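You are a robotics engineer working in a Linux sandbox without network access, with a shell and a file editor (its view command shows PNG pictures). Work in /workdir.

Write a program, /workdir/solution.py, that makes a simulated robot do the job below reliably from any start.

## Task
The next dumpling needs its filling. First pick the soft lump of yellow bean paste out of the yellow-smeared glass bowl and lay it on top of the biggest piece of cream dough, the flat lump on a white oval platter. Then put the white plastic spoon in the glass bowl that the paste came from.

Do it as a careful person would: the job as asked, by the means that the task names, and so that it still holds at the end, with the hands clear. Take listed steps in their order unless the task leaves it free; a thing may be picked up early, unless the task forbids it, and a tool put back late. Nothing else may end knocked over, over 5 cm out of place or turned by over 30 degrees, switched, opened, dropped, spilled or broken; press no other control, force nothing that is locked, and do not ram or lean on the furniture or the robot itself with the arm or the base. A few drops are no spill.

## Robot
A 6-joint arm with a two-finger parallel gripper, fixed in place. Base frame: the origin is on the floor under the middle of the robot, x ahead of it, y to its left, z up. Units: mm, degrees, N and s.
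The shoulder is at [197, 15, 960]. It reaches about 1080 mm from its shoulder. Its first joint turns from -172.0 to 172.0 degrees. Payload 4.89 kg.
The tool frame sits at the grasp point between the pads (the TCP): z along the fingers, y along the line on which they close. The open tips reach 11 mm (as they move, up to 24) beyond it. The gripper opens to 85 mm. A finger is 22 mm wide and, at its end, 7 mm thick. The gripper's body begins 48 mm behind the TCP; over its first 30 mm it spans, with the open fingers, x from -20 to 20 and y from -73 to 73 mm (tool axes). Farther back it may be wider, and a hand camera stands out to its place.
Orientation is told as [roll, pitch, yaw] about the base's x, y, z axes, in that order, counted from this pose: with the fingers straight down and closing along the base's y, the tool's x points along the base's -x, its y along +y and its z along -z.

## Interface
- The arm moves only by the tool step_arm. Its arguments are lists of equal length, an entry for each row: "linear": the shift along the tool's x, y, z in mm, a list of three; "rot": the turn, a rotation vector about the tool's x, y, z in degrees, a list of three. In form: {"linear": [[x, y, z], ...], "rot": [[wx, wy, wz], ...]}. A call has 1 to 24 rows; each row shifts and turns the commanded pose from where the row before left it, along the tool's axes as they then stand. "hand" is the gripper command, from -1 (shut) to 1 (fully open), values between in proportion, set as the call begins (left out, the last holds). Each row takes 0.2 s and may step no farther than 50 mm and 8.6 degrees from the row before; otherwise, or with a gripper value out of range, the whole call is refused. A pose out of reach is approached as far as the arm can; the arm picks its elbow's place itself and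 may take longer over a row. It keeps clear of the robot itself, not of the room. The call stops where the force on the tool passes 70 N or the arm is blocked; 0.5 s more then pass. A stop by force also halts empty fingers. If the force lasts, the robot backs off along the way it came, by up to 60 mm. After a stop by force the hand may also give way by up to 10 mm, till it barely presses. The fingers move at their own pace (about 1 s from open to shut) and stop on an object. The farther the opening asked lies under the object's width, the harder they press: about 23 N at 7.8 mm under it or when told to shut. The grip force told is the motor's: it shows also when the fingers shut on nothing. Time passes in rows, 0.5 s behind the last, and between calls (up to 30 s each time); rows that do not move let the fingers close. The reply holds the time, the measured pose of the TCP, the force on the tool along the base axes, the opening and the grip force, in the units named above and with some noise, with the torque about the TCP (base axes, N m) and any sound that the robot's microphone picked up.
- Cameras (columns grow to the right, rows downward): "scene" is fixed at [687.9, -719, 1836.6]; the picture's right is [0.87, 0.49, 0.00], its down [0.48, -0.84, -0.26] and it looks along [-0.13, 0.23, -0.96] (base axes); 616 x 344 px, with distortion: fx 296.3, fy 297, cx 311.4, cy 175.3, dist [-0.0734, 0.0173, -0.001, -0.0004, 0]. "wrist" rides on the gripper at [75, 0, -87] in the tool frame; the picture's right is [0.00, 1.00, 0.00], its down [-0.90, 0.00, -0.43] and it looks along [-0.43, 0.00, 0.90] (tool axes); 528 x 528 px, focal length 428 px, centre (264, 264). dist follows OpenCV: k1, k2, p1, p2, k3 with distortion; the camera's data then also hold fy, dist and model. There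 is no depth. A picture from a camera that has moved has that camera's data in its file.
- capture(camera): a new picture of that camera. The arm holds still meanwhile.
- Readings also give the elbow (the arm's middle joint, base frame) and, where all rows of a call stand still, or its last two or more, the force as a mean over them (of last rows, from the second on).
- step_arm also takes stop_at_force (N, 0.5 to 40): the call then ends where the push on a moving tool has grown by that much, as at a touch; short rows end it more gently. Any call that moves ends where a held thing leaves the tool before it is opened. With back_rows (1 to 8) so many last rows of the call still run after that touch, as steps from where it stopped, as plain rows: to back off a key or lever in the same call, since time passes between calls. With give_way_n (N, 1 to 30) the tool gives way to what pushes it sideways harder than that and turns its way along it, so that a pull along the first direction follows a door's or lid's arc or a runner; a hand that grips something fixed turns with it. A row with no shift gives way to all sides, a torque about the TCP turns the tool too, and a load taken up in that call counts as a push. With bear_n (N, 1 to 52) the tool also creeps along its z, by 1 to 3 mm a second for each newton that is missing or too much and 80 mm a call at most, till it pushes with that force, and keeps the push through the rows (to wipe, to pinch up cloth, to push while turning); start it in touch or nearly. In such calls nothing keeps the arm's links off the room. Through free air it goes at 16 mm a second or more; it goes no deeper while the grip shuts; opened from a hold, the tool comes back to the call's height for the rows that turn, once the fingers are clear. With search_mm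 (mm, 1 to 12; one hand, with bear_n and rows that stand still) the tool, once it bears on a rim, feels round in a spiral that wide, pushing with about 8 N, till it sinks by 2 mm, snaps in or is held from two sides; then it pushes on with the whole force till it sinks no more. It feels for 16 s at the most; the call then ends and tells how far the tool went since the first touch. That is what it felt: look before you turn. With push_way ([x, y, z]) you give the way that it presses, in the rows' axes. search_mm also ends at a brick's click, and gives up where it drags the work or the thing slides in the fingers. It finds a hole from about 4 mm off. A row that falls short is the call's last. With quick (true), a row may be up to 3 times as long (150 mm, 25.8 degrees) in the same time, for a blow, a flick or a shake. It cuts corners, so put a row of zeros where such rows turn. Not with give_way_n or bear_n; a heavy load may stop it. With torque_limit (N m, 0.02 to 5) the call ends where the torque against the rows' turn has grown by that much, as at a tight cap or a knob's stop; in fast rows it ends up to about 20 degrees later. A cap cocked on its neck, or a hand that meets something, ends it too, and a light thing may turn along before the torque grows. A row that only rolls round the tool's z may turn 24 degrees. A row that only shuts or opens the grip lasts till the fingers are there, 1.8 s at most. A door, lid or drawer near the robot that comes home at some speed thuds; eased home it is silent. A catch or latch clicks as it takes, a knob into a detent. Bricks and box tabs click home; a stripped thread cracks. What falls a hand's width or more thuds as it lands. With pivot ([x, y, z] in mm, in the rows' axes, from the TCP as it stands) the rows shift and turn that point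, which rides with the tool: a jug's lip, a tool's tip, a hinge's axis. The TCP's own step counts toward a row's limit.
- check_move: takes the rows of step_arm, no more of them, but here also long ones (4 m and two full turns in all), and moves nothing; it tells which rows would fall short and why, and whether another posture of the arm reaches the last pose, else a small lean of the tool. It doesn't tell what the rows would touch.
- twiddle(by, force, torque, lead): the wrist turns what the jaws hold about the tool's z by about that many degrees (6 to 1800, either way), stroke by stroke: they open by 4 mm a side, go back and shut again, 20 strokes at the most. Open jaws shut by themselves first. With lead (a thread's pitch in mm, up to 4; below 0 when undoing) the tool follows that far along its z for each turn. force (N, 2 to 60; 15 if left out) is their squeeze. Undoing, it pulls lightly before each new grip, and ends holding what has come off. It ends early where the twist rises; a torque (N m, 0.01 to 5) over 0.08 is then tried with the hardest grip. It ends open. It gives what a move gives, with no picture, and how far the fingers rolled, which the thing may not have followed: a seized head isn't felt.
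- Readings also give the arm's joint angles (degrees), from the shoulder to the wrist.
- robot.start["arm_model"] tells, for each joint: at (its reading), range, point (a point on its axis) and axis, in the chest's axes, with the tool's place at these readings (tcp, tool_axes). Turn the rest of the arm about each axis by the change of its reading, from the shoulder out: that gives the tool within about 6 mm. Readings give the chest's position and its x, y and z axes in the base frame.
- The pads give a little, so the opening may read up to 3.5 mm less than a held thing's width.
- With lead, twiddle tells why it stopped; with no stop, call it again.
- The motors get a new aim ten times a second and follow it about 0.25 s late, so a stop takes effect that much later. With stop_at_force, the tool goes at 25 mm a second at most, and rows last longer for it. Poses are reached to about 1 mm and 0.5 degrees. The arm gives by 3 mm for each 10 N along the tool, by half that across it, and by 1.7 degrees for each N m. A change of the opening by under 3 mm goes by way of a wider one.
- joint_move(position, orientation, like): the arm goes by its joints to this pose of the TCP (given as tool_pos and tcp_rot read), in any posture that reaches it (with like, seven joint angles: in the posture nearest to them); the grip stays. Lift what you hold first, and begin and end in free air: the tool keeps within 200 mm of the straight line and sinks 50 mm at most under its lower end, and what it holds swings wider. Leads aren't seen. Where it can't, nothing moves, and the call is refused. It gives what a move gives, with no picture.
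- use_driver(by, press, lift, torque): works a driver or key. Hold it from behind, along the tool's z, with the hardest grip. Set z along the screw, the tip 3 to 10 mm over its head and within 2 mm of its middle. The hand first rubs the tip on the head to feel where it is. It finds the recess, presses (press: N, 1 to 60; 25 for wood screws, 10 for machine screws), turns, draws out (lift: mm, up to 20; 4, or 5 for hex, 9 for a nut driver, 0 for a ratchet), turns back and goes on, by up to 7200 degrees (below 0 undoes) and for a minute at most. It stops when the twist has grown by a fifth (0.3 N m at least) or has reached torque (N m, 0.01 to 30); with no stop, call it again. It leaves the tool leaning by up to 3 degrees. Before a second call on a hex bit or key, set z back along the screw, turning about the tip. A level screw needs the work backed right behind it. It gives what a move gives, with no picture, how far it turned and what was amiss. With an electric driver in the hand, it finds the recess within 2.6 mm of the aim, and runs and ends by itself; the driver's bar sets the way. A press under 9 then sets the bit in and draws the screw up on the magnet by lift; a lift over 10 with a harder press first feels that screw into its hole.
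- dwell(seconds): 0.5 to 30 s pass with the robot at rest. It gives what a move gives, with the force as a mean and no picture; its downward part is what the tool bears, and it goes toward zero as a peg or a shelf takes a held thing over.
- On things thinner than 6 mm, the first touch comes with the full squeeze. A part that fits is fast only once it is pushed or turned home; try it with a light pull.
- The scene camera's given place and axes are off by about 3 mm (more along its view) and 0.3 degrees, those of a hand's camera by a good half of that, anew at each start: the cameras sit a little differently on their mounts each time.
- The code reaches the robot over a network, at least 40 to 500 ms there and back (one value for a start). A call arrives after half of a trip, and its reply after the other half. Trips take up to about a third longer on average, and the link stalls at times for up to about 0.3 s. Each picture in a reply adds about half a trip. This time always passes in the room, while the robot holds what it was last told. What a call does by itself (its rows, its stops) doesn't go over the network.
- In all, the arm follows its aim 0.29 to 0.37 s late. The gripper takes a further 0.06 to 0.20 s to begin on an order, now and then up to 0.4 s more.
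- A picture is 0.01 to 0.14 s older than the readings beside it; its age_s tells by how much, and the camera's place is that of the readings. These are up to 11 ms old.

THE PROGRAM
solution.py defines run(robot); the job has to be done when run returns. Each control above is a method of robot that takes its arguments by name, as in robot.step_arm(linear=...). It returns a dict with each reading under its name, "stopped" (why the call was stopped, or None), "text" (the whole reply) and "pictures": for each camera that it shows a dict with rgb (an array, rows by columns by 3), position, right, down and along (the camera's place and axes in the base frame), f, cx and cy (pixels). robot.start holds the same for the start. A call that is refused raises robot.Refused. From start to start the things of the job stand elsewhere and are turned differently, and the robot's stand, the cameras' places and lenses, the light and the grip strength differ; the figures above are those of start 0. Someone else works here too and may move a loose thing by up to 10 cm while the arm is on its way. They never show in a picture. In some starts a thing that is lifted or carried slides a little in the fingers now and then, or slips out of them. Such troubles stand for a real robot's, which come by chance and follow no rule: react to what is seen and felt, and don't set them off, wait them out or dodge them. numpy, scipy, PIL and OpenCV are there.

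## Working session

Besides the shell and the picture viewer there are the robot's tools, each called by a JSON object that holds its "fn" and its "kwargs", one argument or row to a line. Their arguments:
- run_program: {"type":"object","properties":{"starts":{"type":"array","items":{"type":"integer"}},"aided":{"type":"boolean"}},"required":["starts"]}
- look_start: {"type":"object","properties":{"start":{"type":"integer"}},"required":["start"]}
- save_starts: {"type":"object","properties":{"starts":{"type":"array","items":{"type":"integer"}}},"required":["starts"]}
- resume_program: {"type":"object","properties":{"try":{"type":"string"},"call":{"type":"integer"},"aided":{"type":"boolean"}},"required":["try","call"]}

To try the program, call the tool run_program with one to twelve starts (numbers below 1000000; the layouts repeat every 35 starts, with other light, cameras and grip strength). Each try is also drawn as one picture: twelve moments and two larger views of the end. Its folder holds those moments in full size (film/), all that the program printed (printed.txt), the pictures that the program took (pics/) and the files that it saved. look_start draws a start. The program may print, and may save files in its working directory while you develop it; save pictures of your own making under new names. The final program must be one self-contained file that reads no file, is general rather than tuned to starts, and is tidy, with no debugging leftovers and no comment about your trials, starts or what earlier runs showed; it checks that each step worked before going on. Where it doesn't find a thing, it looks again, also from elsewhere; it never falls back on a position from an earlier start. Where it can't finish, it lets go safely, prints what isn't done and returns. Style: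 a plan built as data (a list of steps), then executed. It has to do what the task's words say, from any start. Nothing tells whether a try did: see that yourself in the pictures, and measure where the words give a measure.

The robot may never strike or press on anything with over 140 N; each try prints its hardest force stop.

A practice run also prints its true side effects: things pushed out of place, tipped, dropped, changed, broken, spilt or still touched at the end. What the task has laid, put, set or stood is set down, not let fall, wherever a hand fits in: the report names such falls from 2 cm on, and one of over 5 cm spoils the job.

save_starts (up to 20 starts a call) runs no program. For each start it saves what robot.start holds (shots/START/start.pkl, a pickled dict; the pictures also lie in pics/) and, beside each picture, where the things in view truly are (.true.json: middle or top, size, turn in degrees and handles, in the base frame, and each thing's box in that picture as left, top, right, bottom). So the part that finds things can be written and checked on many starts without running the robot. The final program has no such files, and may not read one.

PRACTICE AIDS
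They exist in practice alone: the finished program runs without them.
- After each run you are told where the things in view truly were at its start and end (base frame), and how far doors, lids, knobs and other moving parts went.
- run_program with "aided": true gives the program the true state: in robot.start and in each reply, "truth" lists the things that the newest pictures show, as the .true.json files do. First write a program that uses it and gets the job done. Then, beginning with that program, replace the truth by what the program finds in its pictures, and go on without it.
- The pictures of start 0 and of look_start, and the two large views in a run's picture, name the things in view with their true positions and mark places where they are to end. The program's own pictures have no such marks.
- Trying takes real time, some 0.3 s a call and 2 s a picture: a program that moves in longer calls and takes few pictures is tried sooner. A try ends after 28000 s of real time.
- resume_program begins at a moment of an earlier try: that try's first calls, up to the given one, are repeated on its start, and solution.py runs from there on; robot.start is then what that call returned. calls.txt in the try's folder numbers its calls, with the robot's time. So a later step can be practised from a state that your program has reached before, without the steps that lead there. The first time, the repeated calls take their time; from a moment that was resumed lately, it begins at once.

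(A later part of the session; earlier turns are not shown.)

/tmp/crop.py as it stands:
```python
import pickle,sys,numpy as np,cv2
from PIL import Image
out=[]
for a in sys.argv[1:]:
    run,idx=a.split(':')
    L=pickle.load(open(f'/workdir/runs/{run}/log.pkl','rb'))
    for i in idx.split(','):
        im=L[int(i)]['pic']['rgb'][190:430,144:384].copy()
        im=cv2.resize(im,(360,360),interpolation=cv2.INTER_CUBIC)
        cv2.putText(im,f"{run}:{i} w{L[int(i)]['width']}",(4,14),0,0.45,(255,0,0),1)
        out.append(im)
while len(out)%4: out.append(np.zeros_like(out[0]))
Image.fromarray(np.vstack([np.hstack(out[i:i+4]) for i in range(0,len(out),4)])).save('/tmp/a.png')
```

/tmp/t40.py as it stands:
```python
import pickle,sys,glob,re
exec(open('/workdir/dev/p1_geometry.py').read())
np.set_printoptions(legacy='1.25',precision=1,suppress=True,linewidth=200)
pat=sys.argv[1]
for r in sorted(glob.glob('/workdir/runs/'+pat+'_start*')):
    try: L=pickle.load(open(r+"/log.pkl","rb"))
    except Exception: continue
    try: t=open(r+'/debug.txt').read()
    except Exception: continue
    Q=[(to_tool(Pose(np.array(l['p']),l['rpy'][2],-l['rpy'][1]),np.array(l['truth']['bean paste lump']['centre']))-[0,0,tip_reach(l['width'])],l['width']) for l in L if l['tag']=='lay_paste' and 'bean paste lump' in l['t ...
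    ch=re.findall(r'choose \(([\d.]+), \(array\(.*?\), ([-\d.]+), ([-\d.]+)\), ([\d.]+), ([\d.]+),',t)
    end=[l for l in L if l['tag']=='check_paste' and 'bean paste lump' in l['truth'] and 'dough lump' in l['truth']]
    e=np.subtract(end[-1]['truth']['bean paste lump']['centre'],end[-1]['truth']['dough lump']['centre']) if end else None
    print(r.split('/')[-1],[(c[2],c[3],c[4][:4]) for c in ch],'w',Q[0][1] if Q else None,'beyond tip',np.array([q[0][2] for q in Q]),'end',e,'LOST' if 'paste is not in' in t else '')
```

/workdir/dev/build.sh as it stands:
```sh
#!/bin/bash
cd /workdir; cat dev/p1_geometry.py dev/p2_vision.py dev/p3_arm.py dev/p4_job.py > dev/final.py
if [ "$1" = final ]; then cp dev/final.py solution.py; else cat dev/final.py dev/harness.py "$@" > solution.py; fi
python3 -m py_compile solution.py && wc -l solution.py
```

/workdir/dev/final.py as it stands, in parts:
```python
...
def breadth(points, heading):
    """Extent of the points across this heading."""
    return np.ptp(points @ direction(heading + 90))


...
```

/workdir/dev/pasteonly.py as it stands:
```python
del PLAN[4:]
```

```bash
cd /workdir; sed -n 24,62p runs/049_start19/debug.txt | cut -c1-230; python3 /tmp/crop.py 049_start19:4,5,6,9 049_start20:4,5,6,7
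```

```text
       spot ('paste bowl', array([ 740.1, -559. ,  862.5]), 190, '->', (array([ 719.6, -681.5,  862.5]),))
7 t=18.0 grip_paste/second_look/look_past_glass/look/move/send 4 {} [761.5, -486.5, 999.7] [0.1, -1.0, -39.6] w 85.2 0.0 F [-0.3, -0.1, 0.1]  
8 PIC 3 wrist grip_paste/second_look/look_past_glass/look/view_of
       find_lump (array([ 740.1, -559. ,  804. ]), 25, '->', (array([ 740.1, -559.3,  804. ]),), array([21.9, 36.6]))
       crossing (array([ 739.9, -559. ,  804.6]), 0.19195668020306358)
       choose (22.9, (array([ 739.5, -557.8,  824.9]), 292.0, 10.0), 36.8, 17.80322166566305, 'counter', 798.5)
9 t=20.6 grip_paste/hover/set_opening 1 {'hand': -0.14} [761.4, -486.6, 999.7] [0.1, -1.0, -39.6] w 36.3 0.1 F [0.8, 0.2, -0.5]  
10 t=23.0 grip_paste/hover/move/send 7 {} [734.3, -540.5, 930.1] [-0.1, -10.0, -67.9] w 36.3 0.1 F [-0.1, 0.0, -1.0]  
11 t=26.3 grip_paste/hover/feel/send 12 {'stop_at_force': 4.0} [736.6, -549.7, 886.1] [-0.1, -10.0, -67.9] w 36.3 0.1 F [0.5, 0.0, 0.2]  
12 PIC 4 wrist grip_paste/hover/view_of
       find_lump (array([ 739.9, -559. ,  804.6]), 10, '->', (array([ 740.4, -558.9,  804.6]),), array([21.4, 37.1]))
13 t=30.4 grip_paste/lower/feel/send 13 {'stop_at_force': 3.5} [739.0, -558.0, 837.9] [-0.1, -10.0, -67.9] w 36.3 0.0 F [0.8, 0.5, 0.3]  
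14 t=33.1 grip_paste/lower/feel/send 16 {'stop_at_force': 2.5} [740.2, -557.7, 824.5] [-0.1, -9.9, -67.9] w 36.3 0.1 F [-0.2, -0.1, 0.7] stopped in row 9: the force on the tool changed by as much as was asked; the commanded pose n
       lower -0.44478690481059857
15 t=34.6 grip_paste/move/send 3 {} [740.3, -557.7, 826.4] [-0.1, -10.0, -67.9] w 36.3 0.0 F [0.4, 0.2, -0.4]  
16 t=37.0 grip_paste/close_softly/set_opening 1 {'hand': -0.45} [740.3, -557.7, 826.3] [-0.1, -10.0, -67.9] w 22.9 0.1 F [0.1, -0.1, -0.4]  
17 t=38.5 grip_paste/close_softly/set_opening 1 {'hand': -0.24} [740.3, -557.7, 826.3] [-0.1, -10.0, -67.9] w 32.9 0.0 F [0.2, 0.1, 0.7]  
18 t=40.1 grip_paste/close_softly/set_opening 1 {'hand': -0.5} [740.3, -557.7, 826.3] [-0.1, -10.0, -67.9] w 21.9 0.1 F [0.1, 0.5, 0.8]  
19 t=41.6 grip_paste/close_softly/set_opening 1 {'hand': -0.28} [740.3, -557.7, 826.3] [-0.1, -10.0, -67.9] w 30.7 0.1 F [-0.6, -0.9, 0.3]  
20 t=43.2 grip_paste/close_softly/set_opening 1 {'hand': -0.54} [740.3, -557.7, 826.3] [-0.1, -10.0, -67.9] w 20.1 0.1 F [0.6, -0.8, -0.1]  
21 t=44.5 grip_paste/close_softly/set_opening 1 {'hand': -0.32} [740.3, -557.7, 826.3] [-0.1, -10.0, -67.9] w 28.7 0.2 F [0.0, 0.1, 0.0]  
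22 t=46.0 grip_paste/close_softly/set_opening 1 {'hand': -0.58} [740.3, -557.7, 826.3] [-0.1, -10.0, -67.9] w 18.0 0.2 F [-0.9, 0.3, -0.3]  
23 t=49.0 lay_paste/rise/move/send 10 {} [734.4, -545.2, 903.4] [-0.1, -10.0, -67.9] w 18.0 0.0 F [-1.4, -0.3, 0.5]  
24 PIC 5 wrist lay_paste/paste_in_hand/view_of
      TRUE bean paste lump [750.0, -561.0, 807.0] None None
       find_lump (array([ 734.5, -546.4,  882.6]), 18, '->', None, None)
PRINT lay paste: the bean paste is not in the hand
25 t=51.5 check_paste/lies_at/rise/move/send 5 {} [731.7, -538.0, 945.8] [-0.1, -10.0, -67.9] w 18.0 0.0 F [-0.1, -0.4, 0.3]  
26 t=53.8 check_paste/lies_at/locate/look/move/send 7 {} [718.3, -532.2, 1000.7] [-0.1, 2.0, -39.2] w 18.0 0.1 F [-0.5, 0.7, 0.1]  
27 PIC 6 wrist check_paste/lies_at/locate/look/view_of
       spot ('bean paste', array([ 734.4, -545.2,  805.5]), 120, '->', (array([ 748.2, -559.6,  805.5]),))
PRINT check paste: the paste does not lie on the dough
28 t=56.0 grip_paste/locate/look/move/send 3 {} [723.9, -540.3, 1000.1] [0.1, -1.0, -39.2] w 18.0 0.0 F [0.8, -0.1, -0.3]  
29 PIC 7 wrist grip_paste/locate/look/view_of
       spot ('bean paste', array([ 748.2, -559.6,  805.5]), 120, '->', (array([ 748. , -559.3,  805.5]),))
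       find_rims [(array([ 805.5, -398.3]), -0.0), (array([ 721.5, -678.8]), 0.037)]
       spot ('paste bowl', array([ 748. , -559.3,  864. ]), 190, '->', (array([ 721.5, -678.8,  864. ]),))
30 t=58.6 grip_paste/second_look/look_past_glass/look/move/send 4 {} [768.3, -483.8, 999.4] [0.0, -1.1, -39.2] w 18.0 0.1 F [-0.3, -0.7, 0.4]  
31 PIC 8 wrist grip_paste/second_look/look_past_glass/look/view_of
```

View /tmp/a.png

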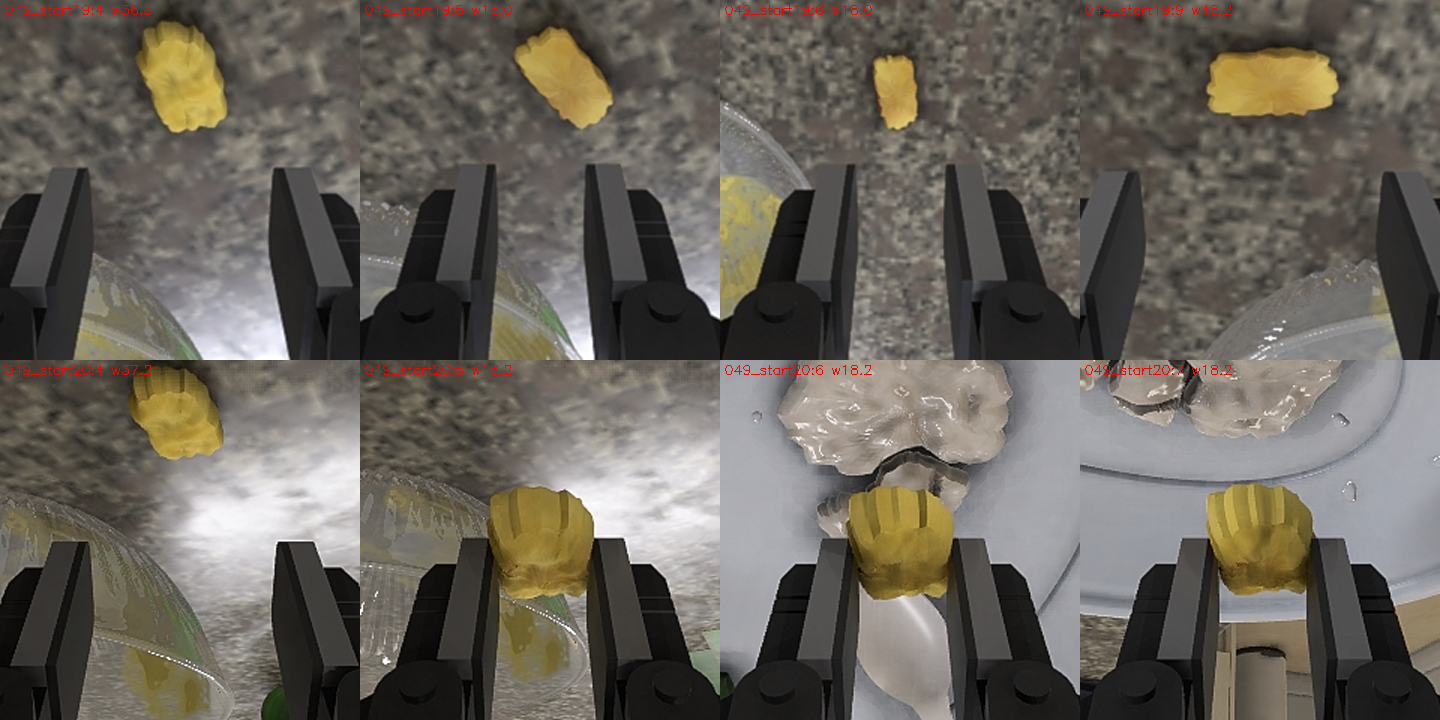

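```bash
cd /workdir; ls -t dev | head -40; for r in runs/0{28,29,30,31,32,33,34,35,36,37,38,39,41,42,43}_*; do echo "== $r: $(ls $r | tr '\n' ' ')"; head -c 900 $r/printed.txt; done 2>/dev/null | cut -c1-260 | head -120
```

```text
final.py
p4_job.py
harness.py
pasteonly.py
p1_geometry.py
spoondrop.py
p2_vision.py
stats.py
drop.py
p3_arm.py
p4_job.bak
watch.py
exp_head.py
pics.py
build.sh
ev_wrist.py
ev_scene.py
quiet.py
show.py
aided.py
data.py
geo.py
base.py
mont.py
== runs/028_start28: calls.txt film.png printed.txt solution.py 
27.808 35.1 27.3 0.0 None
24.508 36.8 24.8 0.0 None
21.208 38.4 20.8 0.1 None
17.908 39.6 17.2 0.4 None
time_s: 41.3
tool_pos: [634.5, -522.7, 865.0]
tcp_rot: [0.2, 0.1, -50.9]
force: [0.5, 0.3, -0.7]
torque: [0.01, -0.01, 0.03]
grip_width: 16.9
grip_force: 0.5
joint angles: [-52.3, 45.5, 0.0, 67.1, 112.5, 89.8, -1.5]
elbow: [250.9, -236.7, 1257.6]
joints allow a turn about the tool's z of: [170.0, -170.0]
chest position: [0.2, 0.1, 960.0]
chest axes: [[1.0, 0.0, 0.0], [0.0, 1.0, 0.0], [0.0, 0.0, 1.0]]
== runs/029_start28: calls.txt film.png log.pkl printed.txt solution.py 
27.808 35.1 27.3 0.0 None
24.508 36.8 24.8 0.0 None
21.208 38.5 20.8 0.1 None
17.908 39.6 17.2 0.4 None
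14.6 41.0 13.7 1.1 None
11.3 42.3 11.4 1.0 None
28 43.8 27.9 0.1 None
== runs/030_start28: calls.txt debug.txt film.png log.pkl printed.txt solution.py 
== runs/031_start28: calls.txt debug.txt film.png printed.txt solution.py 
== runs/032_start28: calls.txt debug.txt film.png log.pkl printed.txt solution.py 
== runs/033_start28: calls.txt film.png log.pkl printed.txt solution.py 
17.9 -0.2 0.3 1.5s - | == runs/034_start28: calls.txt film.png log.pkl printed.txt solution.py 
22.7 -0.2 0.0 1.3s - | 17.9 +0.1 0.3 2.1s - | == runs/035_start28: calls.txt film.png log.pkl printed.txt solution.py 
23.6 -0.3 0.0 1.3s - | 20.3 +0.5 0.0 1.7s - | 17.0 +0.6 0.1 1.7s STOP | == runs/036_start28: calls.txt film.png log.pkl printed.txt solution.py 
25.6 -0.3 0.0 1.3s - | 22.3 +0.5 0.0 1.7s - | 19.0 -0.2 0.6 1.7s - | == runs/037_start20: calls.txt film.png log.pkl printed.txt solution.py 
31.5 -0.2 0.3 5.7s - | 40.0 +0.4 0.1 1.3s - | 29.3 +0.0 0.1 5.8s - | 38.0 +0.3 0.1 1.1s - | 27.1 +0.2 0.2 1.1s - | 36.0 +0.2 0.0 1.1s - | 24.9 -2.1 0.2 1.4s - | == runs/038_start20: calls.txt film.png log.pkl printed.txt solution.py 
30.5 +0.0 0.3 5.7s - | 39.0 +0.2 0.1 1.2s - | 27.7 -0.4 0.2 5.7s - | 36.0 +0.5 0.1 1.1s - | 24.9 -2.7 0.5 1.4s - | == runs/039_start28: calls.txt film.png log.pkl printed.txt solution.py 
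17.0 -0.1 0.4 1.2s - | 27.0 +0.2 0.0 1.4s - | 15.0 -1.8 1.4 1.6s - | 25.0 +0.2 0.0 1.2s - | 13.0 +0.4 0.7 5.8s - | 23.0 +0.2 0.0 1.3s - | 11.0 -0.7 1.6 1.4s - | == runs/041_start28: calls.txt film film.png log.pkl pics printed.txt solution.py 
19.0 -0.5 0.2 1.2s - | 18.5 0.1 - | 18.5 0.1 - | 18.5 0.5 - | 18.5 0.1 - | == runs/042_start28: calls.txt film film.png log.pkl pics printed.txt solution.py 
19.6 +0.1 0.1 5.8s - | 29.0 -0.2 0.0 1.4s - | 18.6 +0.6 0.6 1.3s - | 29.0 +0.2 0.0 1.2s - | 17.6 -1.8 0.9 1.2s - | 15.8 0.5 - | 15.8 0.4 - | 15.8 0.5 - | 15.8 0.2 - | == runs/043_start28: calls.txt film film.png log.pkl pics printed.txt solution.py 
19.8 -0.1 0.1 1.3s - | 19.7 0.0 - | 19.7 0.2 - | 19.7 0.3 - | 19.7 0.1 - | 
```

```bash
cd /workdir; cat dev/exp_head.py; for r in 035_start28 036_start28 041_start28 042_start28 043_start28; do echo "== $r"; tail -14 runs/$r/solution.py | cut -c1-200; done | tail -60; cat runs/035_start28/calls.txt | tail -5 | cut -c1-300; diff <(sed -n '/def pinches/,/def paste_in_hand/p' dev/p4_job.bak) <(sed -n '/def pinches/,/def paste_in_hand/p' dev/p4_job.py)
```

```text
import pickle
def mk(robot,n):
    s=pickle.load(open(f'/workdir/shots/{n}/start.pkl','rb')) if False else None
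    class A(Arm):
        def __init__(s,robot):
            s.robot=robot; s.reading=robot.start; s.base=np.array([0,0,960.]); s.take_bearings()
    return A(robot)
LOG=[]
def cap(robot,arm,tag,name='bean paste lump'):
    r=robot.capture(camera='wrist')
    t=[t['centre'] for t in r['truth'] if t['name']==name]
    print(tag,'t',arm.reading['time_s'],'w',arm.opening,arm.reading['grip_force'],'true',t,'tool',np.round(to_tool(arm.pose,np.array(t[0],float)),1) if t else None)
    LOG.append(dict(tag=tag,pic=r['pictures']['wrist'])); pickle.dump(LOG,open('log.pkl','wb'))
    L.append(dict(tag=str(ASKS),pic=robot.capture(camera='wrist')['pictures']['wrist']))
    pickle.dump(L,open('log.pkl','wb'))
== 036_start28
SLEEP=0.13; ASKS=[25.6,22.3,19.0]
import pickle,time,numpy as np
def run(robot):
    L=[]; T=[robot.start['time_s']]
    def so(w):
        r=robot.step_arm(linear=[[0,0,0]],rot=[[0,0,0]],hand=w/42.5-1)
        print('%.1f %+.1f %.1f %.1fs %s'%(w,r['grip_width']-w,r['grip_force'],r['time_s']-T[0],'STOP' if r['stopped'] else '-'),end=' | '); T[0]=r['time_s']
    time.sleep(SLEEP)
    for w in ASKS: so(w)
    r=robot.step_arm(linear=[[0,0,-10]]*6,rot=[[0,0,0]]*6)
    L.append(dict(tag=str(ASKS),pic=robot.capture(camera='wrist')['pictures']['wrist']))
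    pickle.dump(L,open('log.pkl','wb'))
== 041_start28
    def so(w):
        r=robot.step_arm(linear=[[0,0,0]],rot=[[0,0,0]],hand=w/42.5-1)
        print('%.1f %+.1f %.1f %.1fs %s'%(w,r['grip_width']-w,r['grip_force'],r['time_s']-T[0],'STOP' if r['stopped'] else '-'),end=' | '); T[0]=r['time_s']
    def mv(lin):
        r=robot.step_arm(linear=lin,rot=[[0,0,0]]*len(lin)); print('%.1f %.1f %s'%(r['grip_width'],r['grip_force'],r['stopped'] or '-'),end=' | ')
    time.sleep(SLEEP)
    for w in ASKS: so(w)
    mv([[0,0,-10]]*8)
    L.append(dict(tag=str(ASKS),pic=robot.capture(camera='wrist')['pictures']['wrist']))
    for k in range(2):
        mv([[25,0,0]]*4+[[0,0,0]]*2+[[0,25,-10]]*3+[[0,0,0]]*2+[[-25,0,0]]*4+[[0,-25,10]]*3); time.sleep(8)
    mv([[0,0,0]])
    L.append(dict(tag=str(ASKS),pic=robot.capture(camera='wrist')['pictures']['wrist']))
    pickle.dump(L,open('log.pkl','wb'))
== 042_start28
    def so(w):
        r=robot.step_arm(linear=[[0,0,0]],rot=[[0,0,0]],hand=w/42.5-1)
        print('%.1f %+.1f %.1f %.1fs %s'%(w,r['grip_width']-w,r['grip_force'],r['time_s']-T[0],'STOP' if r['stopped'] else '-'),end=' | '); T[0]=r['time_s']
    def mv(lin):
        r=robot.step_arm(linear=lin,rot=[[0,0,0]]*len(lin)); print('%.1f %.1f %s'%(r['grip_width'],r['grip_force'],r['stopped'] or '-'),end=' | ')
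    time.sleep(SLEEP)
    for w in ASKS: so(w)
    mv([[0,0,-10]]*8)
    L.append(dict(tag=str(ASKS),pic=robot.capture(camera='wrist')['pictures']['wrist']))
    for k in range(2):
        mv([[25,0,0]]*4+[[0,0,0]]*2+[[0,25,-10]]*3+[[0,0,0]]*2+[[-25,0,0]]*4+[[0,-25,10]]*3); time.sleep(8)
    mv([[0,0,0]])
    L.append(dict(tag=str(ASKS),pic=robot.capture(camera='wrist')['pictures']['wrist']))
    pickle.dump(L,open('log.pkl','wb'))
== 043_start28
    def so(w):
        r=robot.step_arm(linear=[[0,0,0]],rot=[[0,0,0]],hand=w/42.5-1)
        print('%.1f %+.1f %.1f %.1fs %s'%(w,r['grip_width']-w,r['grip_force'],r['time_s']-T[0],'STOP' if r['stopped'] else '-'),end=' | '); T[0]=r['time_s']
    def mv(lin):
        r=robot.step_arm(linear=lin,rot=[[0,0,0]]*len(lin)); print('%.1f %.1f %s'%(r['grip_width'],r['grip_force'],r['stopped'] or '-'),end=' | ')
    time.sleep(SLEEP)
    for w in ASKS: so(w)
    mv([[0,0,-10]]*8)
    L.append(dict(tag=str(ASKS),pic=robot.capture(camera='wrist')['pictures']['wrist']))
    for k in range(2):
        mv([[25,0,0]]*4+[[0,0,0]]*2+[[0,25,-10]]*3+[[0,0,0]]*2+[[-25,0,0]]*4+[[0,-25,10]]*3); time.sleep(8)
    mv([[0,0,0]])
    L.append(dict(tag=str(ASKS),pic=robot.capture(camera='wrist')['pictures']['wrist']))
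    pickle.dump(L,open('log.pkl','wb'))
16 35.2 s step_arm
17 36.9 s step_arm
18 38.6 s step_arm
19 40.6 s step_arm
20 40.7 s capture
1c1
<     def pinches(self, lump):
---
>     def pinches(self, lump, clutter):
6,7c6,9
<             closed = (self.squeeze - 0.13 * end_on) * breadth(lump.outline, heading - skew)
<             tips = lump.at + 11 * np.sin(np.radians(tilt)) * direction(heading)
---
>             opening = breadth(lump.outline, heading) + PINCH_ROOM
>             width = breadth(lump.outline, heading - skew) * np.cos(np.radians(skew))
>             closed = (self.squeeze - 0.185 * end_on) * width
>             tips = lump.at + np.clip(0.3 * tilt, -6, 6) * direction(heading)
13c15,18
<             cost = (25 * end_on + 0.6 * abs(skew) + abs(tilt) + 30 * through_glass
---
>             offsets = np.abs(to_tool(Pose(tips, heading, 0), clutter))
>             underfoot = np.sum((offsets[:, 0] < 12) & (offsets[:, 1] < opening / 2 + 8))
>             cost = (0.6 * abs(skew) + abs(tilt) + end_on * (25 + abs(skew) + 0.1 * tilt ** 2)
>                     + 30 * through_glass + 0.25 * underfoot
15c20
<             yield self.pick_option(cost, pose, breadth(lump.outline, heading) + 11, closed)
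---
>             yield self.pick_option(cost, pose, opening, closed)
17,29c22
<     def correct_heights(self, by):
<         """The first touch tells by how much the hand camera misjudges heights."""
<         self.counter, self.counter_felt = self.counter + by, True
<         self.places = {thing: at + by * UP for thing, at in self.places.items()}
< 
<     def check_paste_held(self):
<         lump = find_lump(self.view_of("wrist"), to_world(self.arm.pose, self.grip), 16)
<         if not lump:
<             raise self.lost(PASTE, "check paste")
<         self.grip = to_tool(self.arm.pose, lump.at)
<         return lump
< 
<     def pick_paste(self):
---
>     def grip_paste(self):
39c32
<         self.taken, self.places[PASTE] = None, at
---
>         self.places[PASTE] = at
41c34
<         option = self.choose(self.pinches(Patch(at, lump.outline)))
---
>         option = self.choose(self.pinches(Patch(at, lump.outline), find_clutter(view, at)))
48c41
<             self.blocked.append(pose)
---
>             self.failed.append(pose)
53,54c46,49
<         self.arm.move(shifted(self.arm.aim, (floor + 1.2 - tips_height(self.arm.aim, option.closed)) * UP))
<         self.taken = option._replace(pose=self.arm.aim)
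---
>         lift = floor + 0.5 - tips_height(self.arm.aim, option.closed)
>         self.arm.move(shifted(self.arm.aim, lift * UP))
>         self.arm.close_softly(option.opening - PINCH_ROOM, option.closed)
>         self.held, self.taken = PASTE, option._replace(pose=self.arm.aim)
56,197d50
<         self.arm.close_softly(option.closed)
<         try:
<             self.rise(BOWL_HEIGHT + 14, 10.0)
<             self.check_paste_held()
<         except Setback as setback:
<             self.squeeze = max(self.squeeze - 0.06, 0.7)
<             raise Setback(f"the lift failed: {setback}") from setback
< 
<     def lay_paste(self):
<         self.rise(BOWL_HEIGHT - 10, 10.0)
<         lump, heading = self.check_paste_held(), self.arm.pose.heading
<         dough, _ = self.locate(DOUGH, LOW_LOOK)
<         axis, options = long_axis(dough.outline), []
<         for turn in range(-180, 180, 10):
<             pose = Pose(np.zeros(3), heading + turn, self.taken.pose.tilt)
<             lift = self.counter + DOUGH_TOP + 1.7 - tips_height(pose, self.arm.opening)
<             pose = shifted(pose, at_height(dough.at - to_world(pose, self.grip), lift))
<             cost = (breadth(lump.outline, axis - turn)
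<                     + 0.08 * abs(wrap(pose.heading - self.arm.pose.heading)))
<             options.append(Option(cost, pose, shifted(pose, 40 * UP), self.arm.opening + 9))
<         option = self.choose(options)
<         self.arm.move(option.entry, 15.0)
<         self.check_paste_held()
<         pose = shifted(option.pose, at_height(dough.at - to_world(option.pose, self.grip), 0))
<         touch = self.lower(pose, 1.5, 0)
<         if touch is not None and touch > 12:
<             raise Setback("the hand was stopped above the dough")
<         self.places[PASTE] = at_height(dough.at, self.counter + DOUGH_TOP + LUMP_MIDDLE)
<         self.release(option.opening)
< 
<     def check_paste(self):
<         self.rise(FREE_HEIGHT)
<         lump, view = self.locate(PASTE)
<         dough = self.spot(DOUGH, view, self.expected(DOUGH), 120) or self.locate(DOUGH)[0]
<         if apart(lump.at, dough.at) > 14:
<             raise Setback("the paste does not lie on the dough", "pick paste")
< 
<     def spoon_grips(self, spoon):
<         """Ways to grip the handle, best leaning as the hand will have to at the bowl."""
<         bowl = at_height(self.expected(BOWL), self.counter + 115)
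<         outward = self.arm.outward(bowl)
<         needed = next((tilt for tilt in range(14, 27, 2) if self.arm.reaches(
<             Pose(bowl + 12 * direction(outward), outward, tilt))), 28)
<         point = spoon_points(spoon, [[SPOON_GRIP, 0, 2]])[0]
<         for flip, lean in product((1, -1), range(-20, 21, 2)):
<             pose = Pose(point, spoon.heading + 90 - 90 * flip, flip * spoon.tilt + lean)
<             cost = abs(flip * SPOON_REST_TILT + lean - needed)
<             yield self.pick_option(cost, backed(pose, tip_reach(SPOON_OPENING) - 10), SPOON_OPENING)
< 
<     def check_spoon_held(self):
<         if self.arm.opening < 3:
<             self.taken = None
<             raise self.lost(SPOON, "pick spoon")
< 
<     def note_spoon_grip(self, spoon):
<         self.grip = to_tool(self.arm.pose, spoon_points(spoon, [[0, 0, 0], [50, 0, 0]])) * [1, 0, 1]
< 
<     def pick_spoon(self):
<         self.rise(FREE_HEIGHT)
<         spoon, view = self.locate(SPOON)
<         views = [view, self.second_look(view, spoon.at)]
<         spoon, score = fit_spoon(views, spoon._replace(tilt=7.0), (3, 3, 10, 2, 10))
<         if score < 0.55:
<             raise Setback("the two views of the spoon disagree")
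<         self.places[SPOON] = spoon.at
<         self.spot_in_scene(BOWL, self.view_of("scene"))
< 
<         option = self.choose(self.spoon_grips(spoon))
<         nearer, score = fit_spoon([self.hover(option)], spoon, (3, 3, 2, 2, 2))
<         if score < 0.55:
<             raise Setback("the spoon is no longer where it was")
<         pose = shifted(option.pose, nearer.at - spoon.at)
<         touch = self.lower(pose, 2.5, 9)
<         if touch is not None and touch > 11:
<             self.blocked.append(pose)
<             raise Setback("the fingertips did not come down beside the handle")
<         self.arm.move(backed(self.arm.aim, 1.5))
<         self.arm.set_opening(0)
<         if not 4 < self.arm.opening < 15:
<             self.release(SPOON_OPENING)
<             raise Setback("the fingers did not close on the handle")
<         self.taken = option._replace(pose=self.arm.aim)
<         self.note_spoon_grip(nearer)
<         self.arm.move(shifted(self.arm.aim, 3 * direction(spoon.heading) + 15 * UP), 6.0)
<         self.rise(BOWL_HEIGHT + 30)
<         self.check_spoon_held()
< 
<     def put_spoon(self):
<         self.check_spoon_held()
<         self.rise(BOWL_HEIGHT + 30)
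<         bowl, view = self.locate(BOWL, LOW_LOOK)
<         self.check_spoon_held()
<         spoon, score = fit_spoon([view], carried_spoon(self.arm.pose, self.grip), (6, 6, 3, 1, 2))
<         if score > 0.5:
<             self.note_spoon_grip(spoon)
< 
<         options = []
<         for turn, tilt in product(range(-135, 136, 15), range(-30, 43, 2)):
<             pose = Pose(np.zeros(3), self.arm.outward(bowl.at) + turn, tilt)
<             spoon = carried_spoon(pose, self.grip)
<             if -6 < spoon.tilt < 28:
<                 pose = shifted(pose, at_height(bowl.at, self.counter) + resting_place(spoon) - spoon.at)
<                 cost = abs(spoon.tilt - SPOON_REST_TILT) + 0.5 * abs(tilt) + 0.1 * abs(turn)
<                 options.append(Option(cost, pose, shifted(pose, 60 * UP), 22.0))
<         option = self.choose(options)
<         self.arm.move(option.entry, 15.0)
<         touch = self.lower(option.pose, 1.5, 14)
<         self.check_spoon_held()
<         if touch is None or touch > 20:
<             self.arm.move(option.entry, 15.0)
<             raise Setback("the spoon did not come to rest in the bowl")
<         self.places[SPOON] = carried_spoon(self.arm.pose, self.grip).at
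<         self.release(option.opening)
< 
<     def check_spoon(self):
<         self.rise(FREE_HEIGHT)
<         spoon, view = self.locate(SPOON)
<         bowl = self.spot(BOWL, view, self.expected(BOWL), 120) or self.locate(BOWL)[0]
<         if apart(spoon.at, bowl.at) > 35:
<             raise Setback("the spoon does not lie in the bowl", "pick spoon")
< 
<     def leave_safely(self):
<         """Set down what may be in the hand where it was taken, and draw the hand clear."""
<         self.rise(FREE_HEIGHT)
<         if self.taken:
<             self.arm.move(self.taken.entry, 25.0)
<             self.arm.feel(self.taken.pose, 1.5)
<             self.release(self.taken.opening)
< 
< 
< Step = namedtuple("Step", "name action goal tries")
< PLAN = [
<     Step("survey", Job.survey, "find the things", 3),
<     Step("pick paste", Job.pick_paste, "pick up the bean paste", 6),
<     Step("lay paste", Job.lay_paste, "lay it on the biggest piece of dough", 8),
<     Step("check paste", Job.check_paste, "see that it lies there", 5),
<     Step("pick spoon", Job.pick_spoon, "pick up the spoon", 6),
<     Step("put spoon", Job.put_spoon, "put it in the paste bowl", 8),
<     Step("check spoon", Job.check_spoon, "see that it lies there", 3),
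<     Step("check again", Job.check_paste, "see that the paste has stayed on the dough", 3),
< ]
< 
199,222c52
< def run(robot):
<     job = Job(robot)
<     names = [step.name for step in PLAN]
<     failures = dict.fromkeys(names, 0)
<     index = 0
<     while index < len(PLAN):
<         step = PLAN[index]
<         try:
<             step.action(job)
<             index += 1
<         except Setback as setback:
<             print(f"{step.name}: {setback}")
<             failures[step.name] += 1
<             index = names.index(setback.resume or step.name)
<             if failures[step.name] >= step.tries:
<                 break
<     if index == len(PLAN):
<         print("Done: the paste lies on the dough and the spoon in the paste bowl.")
<         return
<     try:
<         job.leave_safely()
<     except Setback as setback:
<         print(f"leaving: {setback}")
<     print("Not done: " + "; ".join(step.goal for step in PLAN[index:]))
---
>     def paste_in_hand(self):
```

```bash
cd /workdir; python3 - <<'EOF'
p='dev/p4_job.py'; s=open(p).read()
s=s.replace('''            width = breadth(lump.outline, heading - skew) * np.cos(np.radians(skew))
            closed = (self.squeeze - 0.185 * end_on) * width
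''','''            share = self.squeeze - end_on * (0.185 + 0.002 * abs(skew))
            closed = share * breadth(lump.outline, heading - skew)
''')
open(p,'w').write(s)
EOF
dev/build.sh dev/pasteonly.py; awk 'length>100' dev/final.py
```

```text
1164 solution.py
```

{"fn": "run_program", "kwargs": {
  "starts": [19,54,89,20,12,5,28,14],
  "aided": true
}}

```text
start 19: the program ran to its end; ended at 70 s after 32 calls; force stops 0; side effects: none; picture: runs/050_start19/film.png
truly, at the start (base frame, mm): bean paste lump middle [741.0, -560.0, 805.0]; dough lump middle [748.0, -277.0, 810.0]; plastic spoon middle [859.0, -298.0, 823.0], turned -174.0 degrees; glass paste bowl middle [721.0, -680.0, 832.0], turned -168.0 degrees; leaf shred middle [582.0, -459.0, 801.0]; leaf shred middle [588.0, -468.0, 801.0]; dough piece middle [776.0, -280.0, 811.0]; dough piece middle [784.0, -298.0, 811.0]; oval platter middle [793.0, -323.0, 818.0], turned -151.0 degrees; untied leaf parcel middle [810.0, -410.0, 811.0]; untied leaf parcel middle [842.0, -380.0, 810.0]
truly, at the end (base frame, mm): bean paste lump middle [746.0, -274.0, 821.0]; dough lump middle [748.0, -277.0, 810.0]; plastic spoon middle [859.0, -298.0, 823.0], turned -174.0 degrees; glass paste bowl middle [721.0, -680.0, 832.0], turned -168.0 degrees; dough piece middle [776.0, -280.0, 811.0]; dough piece middle [784.0, -298.0, 811.0]; oval platter middle [793.0, -323.0, 818.0], turned -151.0 degrees; untied leaf parcel middle [842.0, -380.0, 810.0]; untied leaf parcel middle [810.0, -410.0, 811.0]; leaf shred middle [582.0, -459.0, 801.0]; leaf shred middle [588.0, -468.0, 801.0]; rice bowl middle [1049.0, -452.0, 826.0], turned -135.0 degrees; tied leaf parcel middle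 [1089.0, -186.0, 810.0]; tied leaf parcel middle [1099.0, -218.0, 813.0]; leaf tie middle [1119.0, -260.0, 817.0]; glass oil bowl middle [992.0, -579.0, 832.0], turned -135.0 degrees
truly, parts that move: top island drawer unit drawer slides from 0 (shut) to 475 (open) mm: 0 at the start, 0 to 0 on the way, 0 at the end
Done: the paste lies on the dough and the spoon in the paste bowl.

start 54: the program ran to its end; ended at 60 s after 32 calls; force stops 0; side effects: none; picture: runs/050_start54/film.png
truly, at the start (base frame, mm): bean paste lump middle [741.0, -560.0, 805.0]; dough lump middle [748.0, -277.0, 810.0]; plastic spoon middle [859.0, -298.0, 823.0], turned -174.0 degrees; glass paste bowl middle [721.0, -680.0, 832.0], turned -168.0 degrees; leaf shred middle [583.0, -459.0, 801.0]; leaf shred middle [588.0, -468.0, 801.0]; dough piece middle [776.0, -280.0, 811.0]; dough piece middle [784.0, -298.0, 811.0]; oval platter middle [793.0, -323.0, 818.0], turned -150.0 degrees; untied leaf parcel middle [810.0, -410.0, 811.0]; untied leaf parcel middle [842.0, -380.0, 810.0]
truly, at the end (base frame, mm): bean paste lump middle [746.0, -272.0, 821.0]; dough lump middle [748.0, -277.0, 810.0]; plastic spoon middle [859.0, -298.0, 823.0], turned -174.0 degrees; glass paste bowl middle [721.0, -680.0, 832.0], turned -168.0 degrees; dough piece middle [776.0, -280.0, 811.0]; dough piece middle [784.0, -298.0, 811.0]; oval platter middle [793.0, -323.0, 818.0], turned -150.0 degrees; untied leaf parcel middle [842.0, -380.0, 810.0]; untied leaf parcel middle [810.0, -410.0, 811.0]; rice bowl middle [1049.0, -452.0, 826.0], turned -135.0 degrees; tied leaf parcel middle [1089.0, -185.0, 810.0]; tied leaf parcel middle [1099.0, -218.0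, 813.0]; leaf tie middle [1119.0, -260.0, 817.0]; glass oil bowl middle [992.0, -579.0, 832.0], turned -135.0 degrees
truly, parts that move: top island drawer unit drawer slides from 0 (shut) to 475 (open) mm: 0 at the start, 0 to 0 on the way, 0 at the end
Done: the paste lies on the dough and the spoon in the paste bowl.

start 89: the program ran to its end; ended at 59 s after 30 calls; force stops 0; side effects: none; picture: runs/050_start89/film.png
truly, at the start (base frame, mm): bean paste lump middle [741.0, -560.0, 805.0]; dough lump middle [748.0, -277.0, 810.0]; plastic spoon middle [859.0, -298.0, 823.0], turned -174.0 degrees; glass paste bowl middle [721.0, -680.0, 832.0], turned -168.0 degrees; leaf shred middle [583.0, -459.0, 801.0]; leaf shred middle [588.0, -468.0, 801.0]; dough piece middle [776.0, -280.0, 811.0]; dough piece middle [784.0, -298.0, 811.0]; oval platter middle [793.0, -323.0, 818.0], turned -150.0 degrees; untied leaf parcel middle [810.0, -410.0, 811.0]
truly, at the end (base frame, mm): bean paste lump middle [746.0, -273.0, 821.0]; dough lump middle [748.0, -277.0, 810.0]; plastic spoon middle [859.0, -298.0, 823.0], turned -174.0 degrees; glass paste bowl middle [721.0, -680.0, 832.0], turned -168.0 degrees; dough piece middle [776.0, -280.0, 811.0]; dough piece middle [784.0, -298.0, 811.0]; oval platter middle [793.0, -323.0, 818.0], turned -150.0 degrees; untied leaf parcel middle [842.0, -380.0, 810.0]; untied leaf parcel middle [810.0, -410.0, 811.0]; rice bowl middle [1049.0, -452.0, 826.0], turned -135.0 degrees; tied leaf parcel middle [1089.0, -185.0, 810.0]; tied leaf parcel middle [1099.0, -218.0, 813.0]; leaf tie middle [1119.0, -260.0, 817.0]; glass oil bowl middle [992.0, -579.0, 832.0], turned -135.0 degrees
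truly, parts that move: top island drawer unit drawer slides from 0 (shut) to 475 (open) mm: 0 at the start, 0 to 0 on the way, 0 at the end
Done: the paste lies on the dough and the spoon in the paste bowl.

start 20: the program ran to its end; ended at 78 s after 38 calls; force stops 0; side effects: none; picture: runs/050_start20/film.png
truly, at the start (base frame, mm): bean paste lump middle [706.0, -525.0, 805.0]; dough lump middle [712.0, -242.0, 810.0]; plastic spoon middle [824.0, -263.0, 823.0], turned -174.0 degrees; glass paste bowl middle [670.0, -621.0, 832.0], turned -136.0 degrees; dough piece middle [741.0, -245.0, 811.0]; dough piece middle [749.0, -263.0, 811.0]; oval platter middle [758.0, -288.0, 818.0], turned -151.0 degrees
truly, at the end (base frame, mm): bean paste lump middle [714.0, -242.0, 821.0]; dough lump middle [712.0, -242.0, 810.0]; plastic spoon middle [824.0, -263.0, 823.0], turned -174.0 degrees; glass paste bowl middle [670.0, -621.0, 832.0], turned -136.0 degrees; dough piece middle [741.0, -245.0, 811.0]; dough piece middle [749.0, -263.0, 811.0]; oval platter middle [758.0, -288.0, 818.0], turned -151.0 degrees; untied leaf parcel middle [806.0, -345.0, 810.0]; untied leaf parcel middle [775.0, -375.0, 811.0]; rice bowl middle [1013.0, -417.0, 826.0], turned -135.0 degrees; glass oil bowl middle [956.0, -544.0, 832.0], turned -135.0 degrees
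truly, parts that move: top island drawer unit drawer slides from 0 (shut) to 475 (open) mm: 0 at the start, 0 to 0 on the way, 0 at the end
Done: the paste lies on the dough and the spoon in the paste bowl.

start 12: the program ran to its end; ended at 86 s after 38 calls; force stops 0; side effects: none; picture: runs/050_start12/film.png
truly, at the start (base frame, mm): bean paste lump middle [706.0, -595.0, 805.0]; dough lump middle [712.0, -313.0, 810.0]; plastic spoon middle [824.0, -334.0, 823.0], turned -174.0 degrees; glass paste bowl middle [619.0, -658.0, 832.0], turned -3.0 degrees; leaf shred middle [547.0, -494.0, 801.0]; leaf shred middle [553.0, -503.0, 801.0]
truly, at the end (base frame, mm): bean paste lump middle [709.0, -309.0, 820.0]; dough lump middle [712.0, -313.0, 810.0]; plastic spoon middle [824.0, -334.0, 823.0], turned -174.0 degrees; glass paste bowl middle [619.0, -658.0, 832.0], turned -3.0 degrees; dough piece middle [741.0, -316.0, 811.0]; dough piece middle [749.0, -334.0, 811.0]; oval platter middle [758.0, -358.0, 818.0], turned -151.0 degrees; untied leaf parcel middle [806.0, -416.0, 810.0]; untied leaf parcel middle [775.0, -445.0, 811.0]; rice bowl middle [1013.0, -487.0, 826.0], turned -135.0 degrees; tied leaf parcel middle [1054.0, -221.0, 810.0]; tied leaf parcel middle [1064.0, -253.0, 813.0]; leaf tie middle [1083.0, -296.0, 817.0]; glass oil bowl middle [956.0, -615.0, 832.0], turned -135.0 degrees
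truly, parts that move: top island drawer unit drawer slides from 0 (shut) to 475 (open) mm: 0 at the start, 0 to 0 on the way, 0 at the end
Done: the paste lies on the dough and the spoon in the paste bowl.

start 5: the program ran to its end; ended at 105 s after 58 calls; force stops 0; side effects: none; picture: runs/050_start5/film.png
truly, at the start (base frame, mm): bean paste lump middle [706.0, -595.0, 805.0]; dough lump middle [712.0, -313.0, 810.0]; plastic spoon middle [824.0, -334.0, 823.0], turned -174.0 degrees; glass paste bowl middle [673.0, -719.0, 832.0], turned -42.0 degrees
truly, at the end (base frame, mm): bean paste lump middle [719.0, -320.0, 821.0]; dough lump middle [711.0, -314.0, 810.0]; plastic spoon middle [824.0, -333.0, 823.0], turned -174.0 degrees; glass paste bowl middle [673.0, -719.0, 832.0], turned -42.0 degrees; dough piece middle [741.0, -315.0, 811.0]; dough piece middle [749.0, -334.0, 811.0]; oval platter middle [758.0, -358.0, 818.0], turned -150.0 degrees; untied leaf parcel middle [775.0, -445.0, 811.0]; rice bowl middle [1013.0, -487.0, 826.0], turned -135.0 degrees; tied leaf parcel middle [1054.0, -221.0, 810.0]; tied leaf parcel middle [1064.0, -253.0, 813.0]; leaf tie middle [1083.0, -296.0, 817.0]; glass oil bowl middle [956.0, -614.0, 832.0], turned -135.0 degrees
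truly, parts that move: second island drawer unit drawer slides from 0 (shut) to 475 (open) mm: 0 at the start, 0 to 0 on the way, 0 at the end; third island drawer unit drawer slides from 0 (shut) to 475 (open) mm: 0 at the start, 0 to 0 on the way, 0 at the end; top island drawer unit drawer slides from 0 (shut) to 475 (open) mm: 0 at the start, 0 to 0 on the way, 0 at the end
check paste: the paste does not lie on the dough
Done: the paste lies on the dough and the spoon in the paste bowl.

start 28: the program ran to its end; ended at 58 s after 28 calls; force stops 0; side effects: none; picture: runs/050_start28/film.png
truly, at the start (base frame, mm): bean paste lump middle [635.0, -524.0, 805.0]; dough lump middle [642.0, -242.0, 810.0]; plastic spoon middle [753.0, -263.0, 823.0], turned -174.0 degrees; glass paste bowl middle [628.0, -691.0, 832.0], turned 178.0 degrees; dough piece middle [670.0, -245.0, 811.0]; dough piece middle [678.0, -263.0, 811.0]; oval platter middle [687.0, -288.0, 818.0], turned -150.0 degrees
truly, at the end (base frame, mm): bean paste lump middle [640.0, -240.0, 821.0]; dough lump middle [642.0, -242.0, 810.0]; plastic spoon middle [753.0, -263.0, 823.0], turned -174.0 degrees; glass paste bowl middle [628.0, -691.0, 832.0], turned 178.0 degrees; dough piece middle [670.0, -245.0, 811.0]; dough piece middle [678.0, -263.0, 811.0]; oval platter middle [687.0, -288.0, 818.0], turned -150.0 degrees; untied leaf parcel middle [736.0, -345.0, 810.0]; untied leaf parcel middle [704.0, -375.0, 811.0]; rice bowl middle [943.0, -417.0, 826.0], turned -135.0 degrees; glass oil bowl middle [886.0, -544.0, 832.0], turned -135.0 degrees
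truly, parts that move: top island drawer unit drawer slides from 0 (shut) to 475 (open) mm: 0 at the start, 0 to 0 on the way, 0 at the end
Done: the paste lies on the dough and the spoon in the paste bowl.

start 14: the program ran to its end; ended at 80 s after 38 calls; force stops 0; side effects: none; picture: runs/050_start14/film.png
truly, at the start (base frame, mm): bean paste lump middle [741.0, -489.0, 805.0]; dough lump middle [748.0, -207.0, 810.0]; plastic spoon middle [859.0, -227.0, 823.0], turned -174.0 degrees; glass paste bowl middle [638.0, -539.0, 832.0], turned -151.0 degrees; leaf shred middle [583.0, -388.0, 801.0]; leaf shred middle [588.0, -397.0, 801.0]
truly, at the end (base frame, mm): bean paste lump middle [746.0, -209.0, 821.0]; dough lump middle [748.0, -207.0, 810.0]; plastic spoon middle [859.0, -227.0, 823.0], turned -174.0 degrees; glass paste bowl middle [638.0, -539.0, 832.0], turned -151.0 degrees; dough piece middle [776.0, -209.0, 811.0]; dough piece middle [784.0, -228.0, 811.0]; oval platter middle [793.0, -252.0, 818.0], turned -150.0 degrees; untied leaf parcel middle [842.0, -309.0, 810.0]; untied leaf parcel middle [810.0, -339.0, 811.0]; rice bowl middle [1049.0, -381.0, 826.0], turned -135.0 degrees; tied leaf parcel middle [1089.0, -115.0, 810.0]; tied leaf parcel middle [1099.0, -147.0, 813.0]; leaf tie middle [1119.0, -189.0, 817.0]; glass oil bowl middle [992.0, -508.0, 832.0], turned -135.0 degrees
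truly, parts that move: top island drawer unit drawer slides from 0 (shut) to 475 (open) mm: 0 at the start, 0 to 0 on the way, 0 at the end
Done: the paste lies on the dough and the spoon in the paste bowl.
```

```bash
cd /workdir; python3 /tmp/t40.py "050"
```

```text
050_start12 [('10.0', '47.6', '25.6')] w 25.8 beyond tip [-1.9 -1.1 -0.8] end [-3.  4. 10.] 
050_start14 [('0.0', '47.5', '24.5')] w 24.5 beyond tip [-5.2 -4.9 -5.7] end [-2. -2. 11.] 
050_start19 [('15.0', '35.7', '18.7')] w 18.5 beyond tip [-1.3 -1.3 -1. ] end [-2.  3. 11.] 
050_start20 [('20.0', '46.3', '24.0')] w 23.6 beyond tip [-2.5 -1.6 -1.7] end [ 2.  0. 11.] 
050_start28 [('0.0', '32.6', '19.0')] w 18.7 beyond tip [-4.3 -4.5 -4.9] end [-2.  2. 11.] 
050_start5 [('15.0', '35.7', '18.7'), ('0.0', '23.0', '10.6')] w 18.6 beyond tip [-3.6 -4.6 -4.  -8.4 -8.8 -8. ] end [ 8. -6. 11.] 
050_start54 [('20.0', '35.4', '18.7')] w 18.8 beyond tip [-1.7 -1.4 -1.6] end [-2.  5. 11.] 
050_start89 [('25.0', '33.2', '18.7')] w 18.9 beyond tip [-2.1 -2.7 -1.8] end [-2.  4. 11.] 
```

```bash
cd /workdir; grep -n -E "PIC|TRUE|spot|find_lump|resting|PRINT|choose|lower " runs/050_start5/debug.txt | sed -n 22,80p | cut -c1-200; python3 /tmp/crop.py 050_start5:4,5,6,7,8,11,12,13,14,15
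```

```text
37:       lower -0.18825090517464105
45:22 PIC 5 wrist lay_paste/paste_in_hand/view_of
46:      TRUE bean paste lump [700.0, -575.0, 882.0] None None
47:       find_lump (array([ 699.8, -576.2,  882.4]), 18, '->', (array([ 700.4, -575.3,  882.4]),), array([16.5, 39.5]))
49:24 PIC 6 wrist lay_paste/locate/look/view_of
50:      TRUE bean paste lump [725.0, -323.0, 869.0] None None
51:       spot ('big piece of dough', array([ 713.5, -315.4,  811.8]), 120, '->', (array([ 711. , -309.1,  811.8]),))
52:       choose (24.8, (array([ 711. , -308.6,  844.8]), -115.0, 15.0), 27.6, None, 'counter', 799.8)
54:26 PIC 7 wrist lay_paste/paste_in_hand/view_of
55:      TRUE bean paste lump [710.0, -310.0, 864.0] None None
56:       find_lump (array([ 710.7, -310.6,  863.9]), 18, '->', (array([ 710.5, -310.8,  863.9]),), array([39.3, 16. ]))
59:       lower None
63:32 PIC 8 wrist check_paste/lies_at/locate/look/view_of
64:      TRUE bean paste lump [699.0, -283.0, 818.0] None None
65:       spot ('bean paste', array([ 711. , -309.1,  822.3]), 120, '->', (array([ 699.3, -280.9,  822.3]),))
67:34 PIC 9 wrist check_paste/lies_at/locate/look/view_of
68:       spot ('bean paste', array([ 699.3, -280.9,  822.3]), 120, '->', (array([ 699.2, -280.7,  822.3]),))
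69:       spot ('big piece of dough', array([ 711. , -309.1,  811.8]), 120, '->', (array([ 712.4, -311.4,  811.8]),))
70:       resting [ 699.2 -280.7  822.3]
71:PRINT check paste: the paste does not lie on the dough
73:36 PIC 10 wrist grip_paste/locate/look/view_of
74:       spot ('bean paste', array([ 699.2, -280.7,  822.3]), 120, '->', (array([ 699.1, -280.6,  822.3]),))
76:       spot ('paste bowl', array([ 699.1, -280.6,  863.8]), 190, '->', None)
78:38 PIC 11 wrist grip_paste/second_look/look_past_glass/look/view_of
79:       find_lump (array([ 699.1, -280.6,  822.3]), 25, '->', (array([ 699.6, -279.8,  822.3]),), array([12.6, 36.6]))
81:       choose (19.9, (array([ 700.1, -281. ,  837.7]), 288.0, 0.0), 23.0, 10.625935386242507, 'counter', 799.8)
85:42 PIC 12 wrist grip_paste/hover/view_of
86:       find_lump (array([ 700.1, -281. ,  818.8]), 10, '->', (array([ 700.6, -282.9,  818.8]),), array([13.2, 38.8]))
89:       lower -5.346791008637865
93:48 PIC 13 wrist lay_paste/paste_in_hand/view_of
94:      TRUE bean paste lump [701.0, -285.0, 886.0] None None
95:       find_lump (array([ 702.7, -284.1,  882.2]), 18, '->', (array([ 703.6, -290.1,  882.2]),), array([ 9. , 46.1]))
97:50 PIC 14 wrist lay_paste/locate/look/view_of
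98:      TRUE bean paste lump [732.0, -322.0, 871.0] None None
99:       spot ('big piece of dough', array([ 712.4, -311.4,  811.8]), 120, '->', (array([ 707.7, -313.5,  811.8]),))
100:       choose (16.5, (array([ 710. , -307.6,  842.9]), -112.0, -0.1), 19.9, None, 'counter', 799.8)
102:52 PIC 15 wrist lay_paste/paste_in_hand/view_of
103:      TRUE bean paste lump [710.0, -309.0, 866.0] None None
104:       find_lump (array([ 708.8, -314.4,  862.6]), 18, '->', (array([ 708.9, -314.1,  862.6]),), array([45.5,  9. ]))
107:       lower None
111:58 PIC 16 wrist check_paste/lies_at/locate/look/view_of
112:      TRUE bean paste lump [719.0, -320.0, 821.0] None None
113:       spot ('bean paste', array([ 707.7, -313.5,  822.3]), 120, '->', (array([ 720. , -318.7,  822.3]),))
114:       spot ('big piece of dough', array([ 707.7, -313.5,  811.8]), 120, '->', (array([ 715. , -314.7,  811.8]),))
115:       resting [ 720.  -318.7  822.3]
116:PRINT Done: the paste lies on the dough and the spoon in the paste bowl.
```

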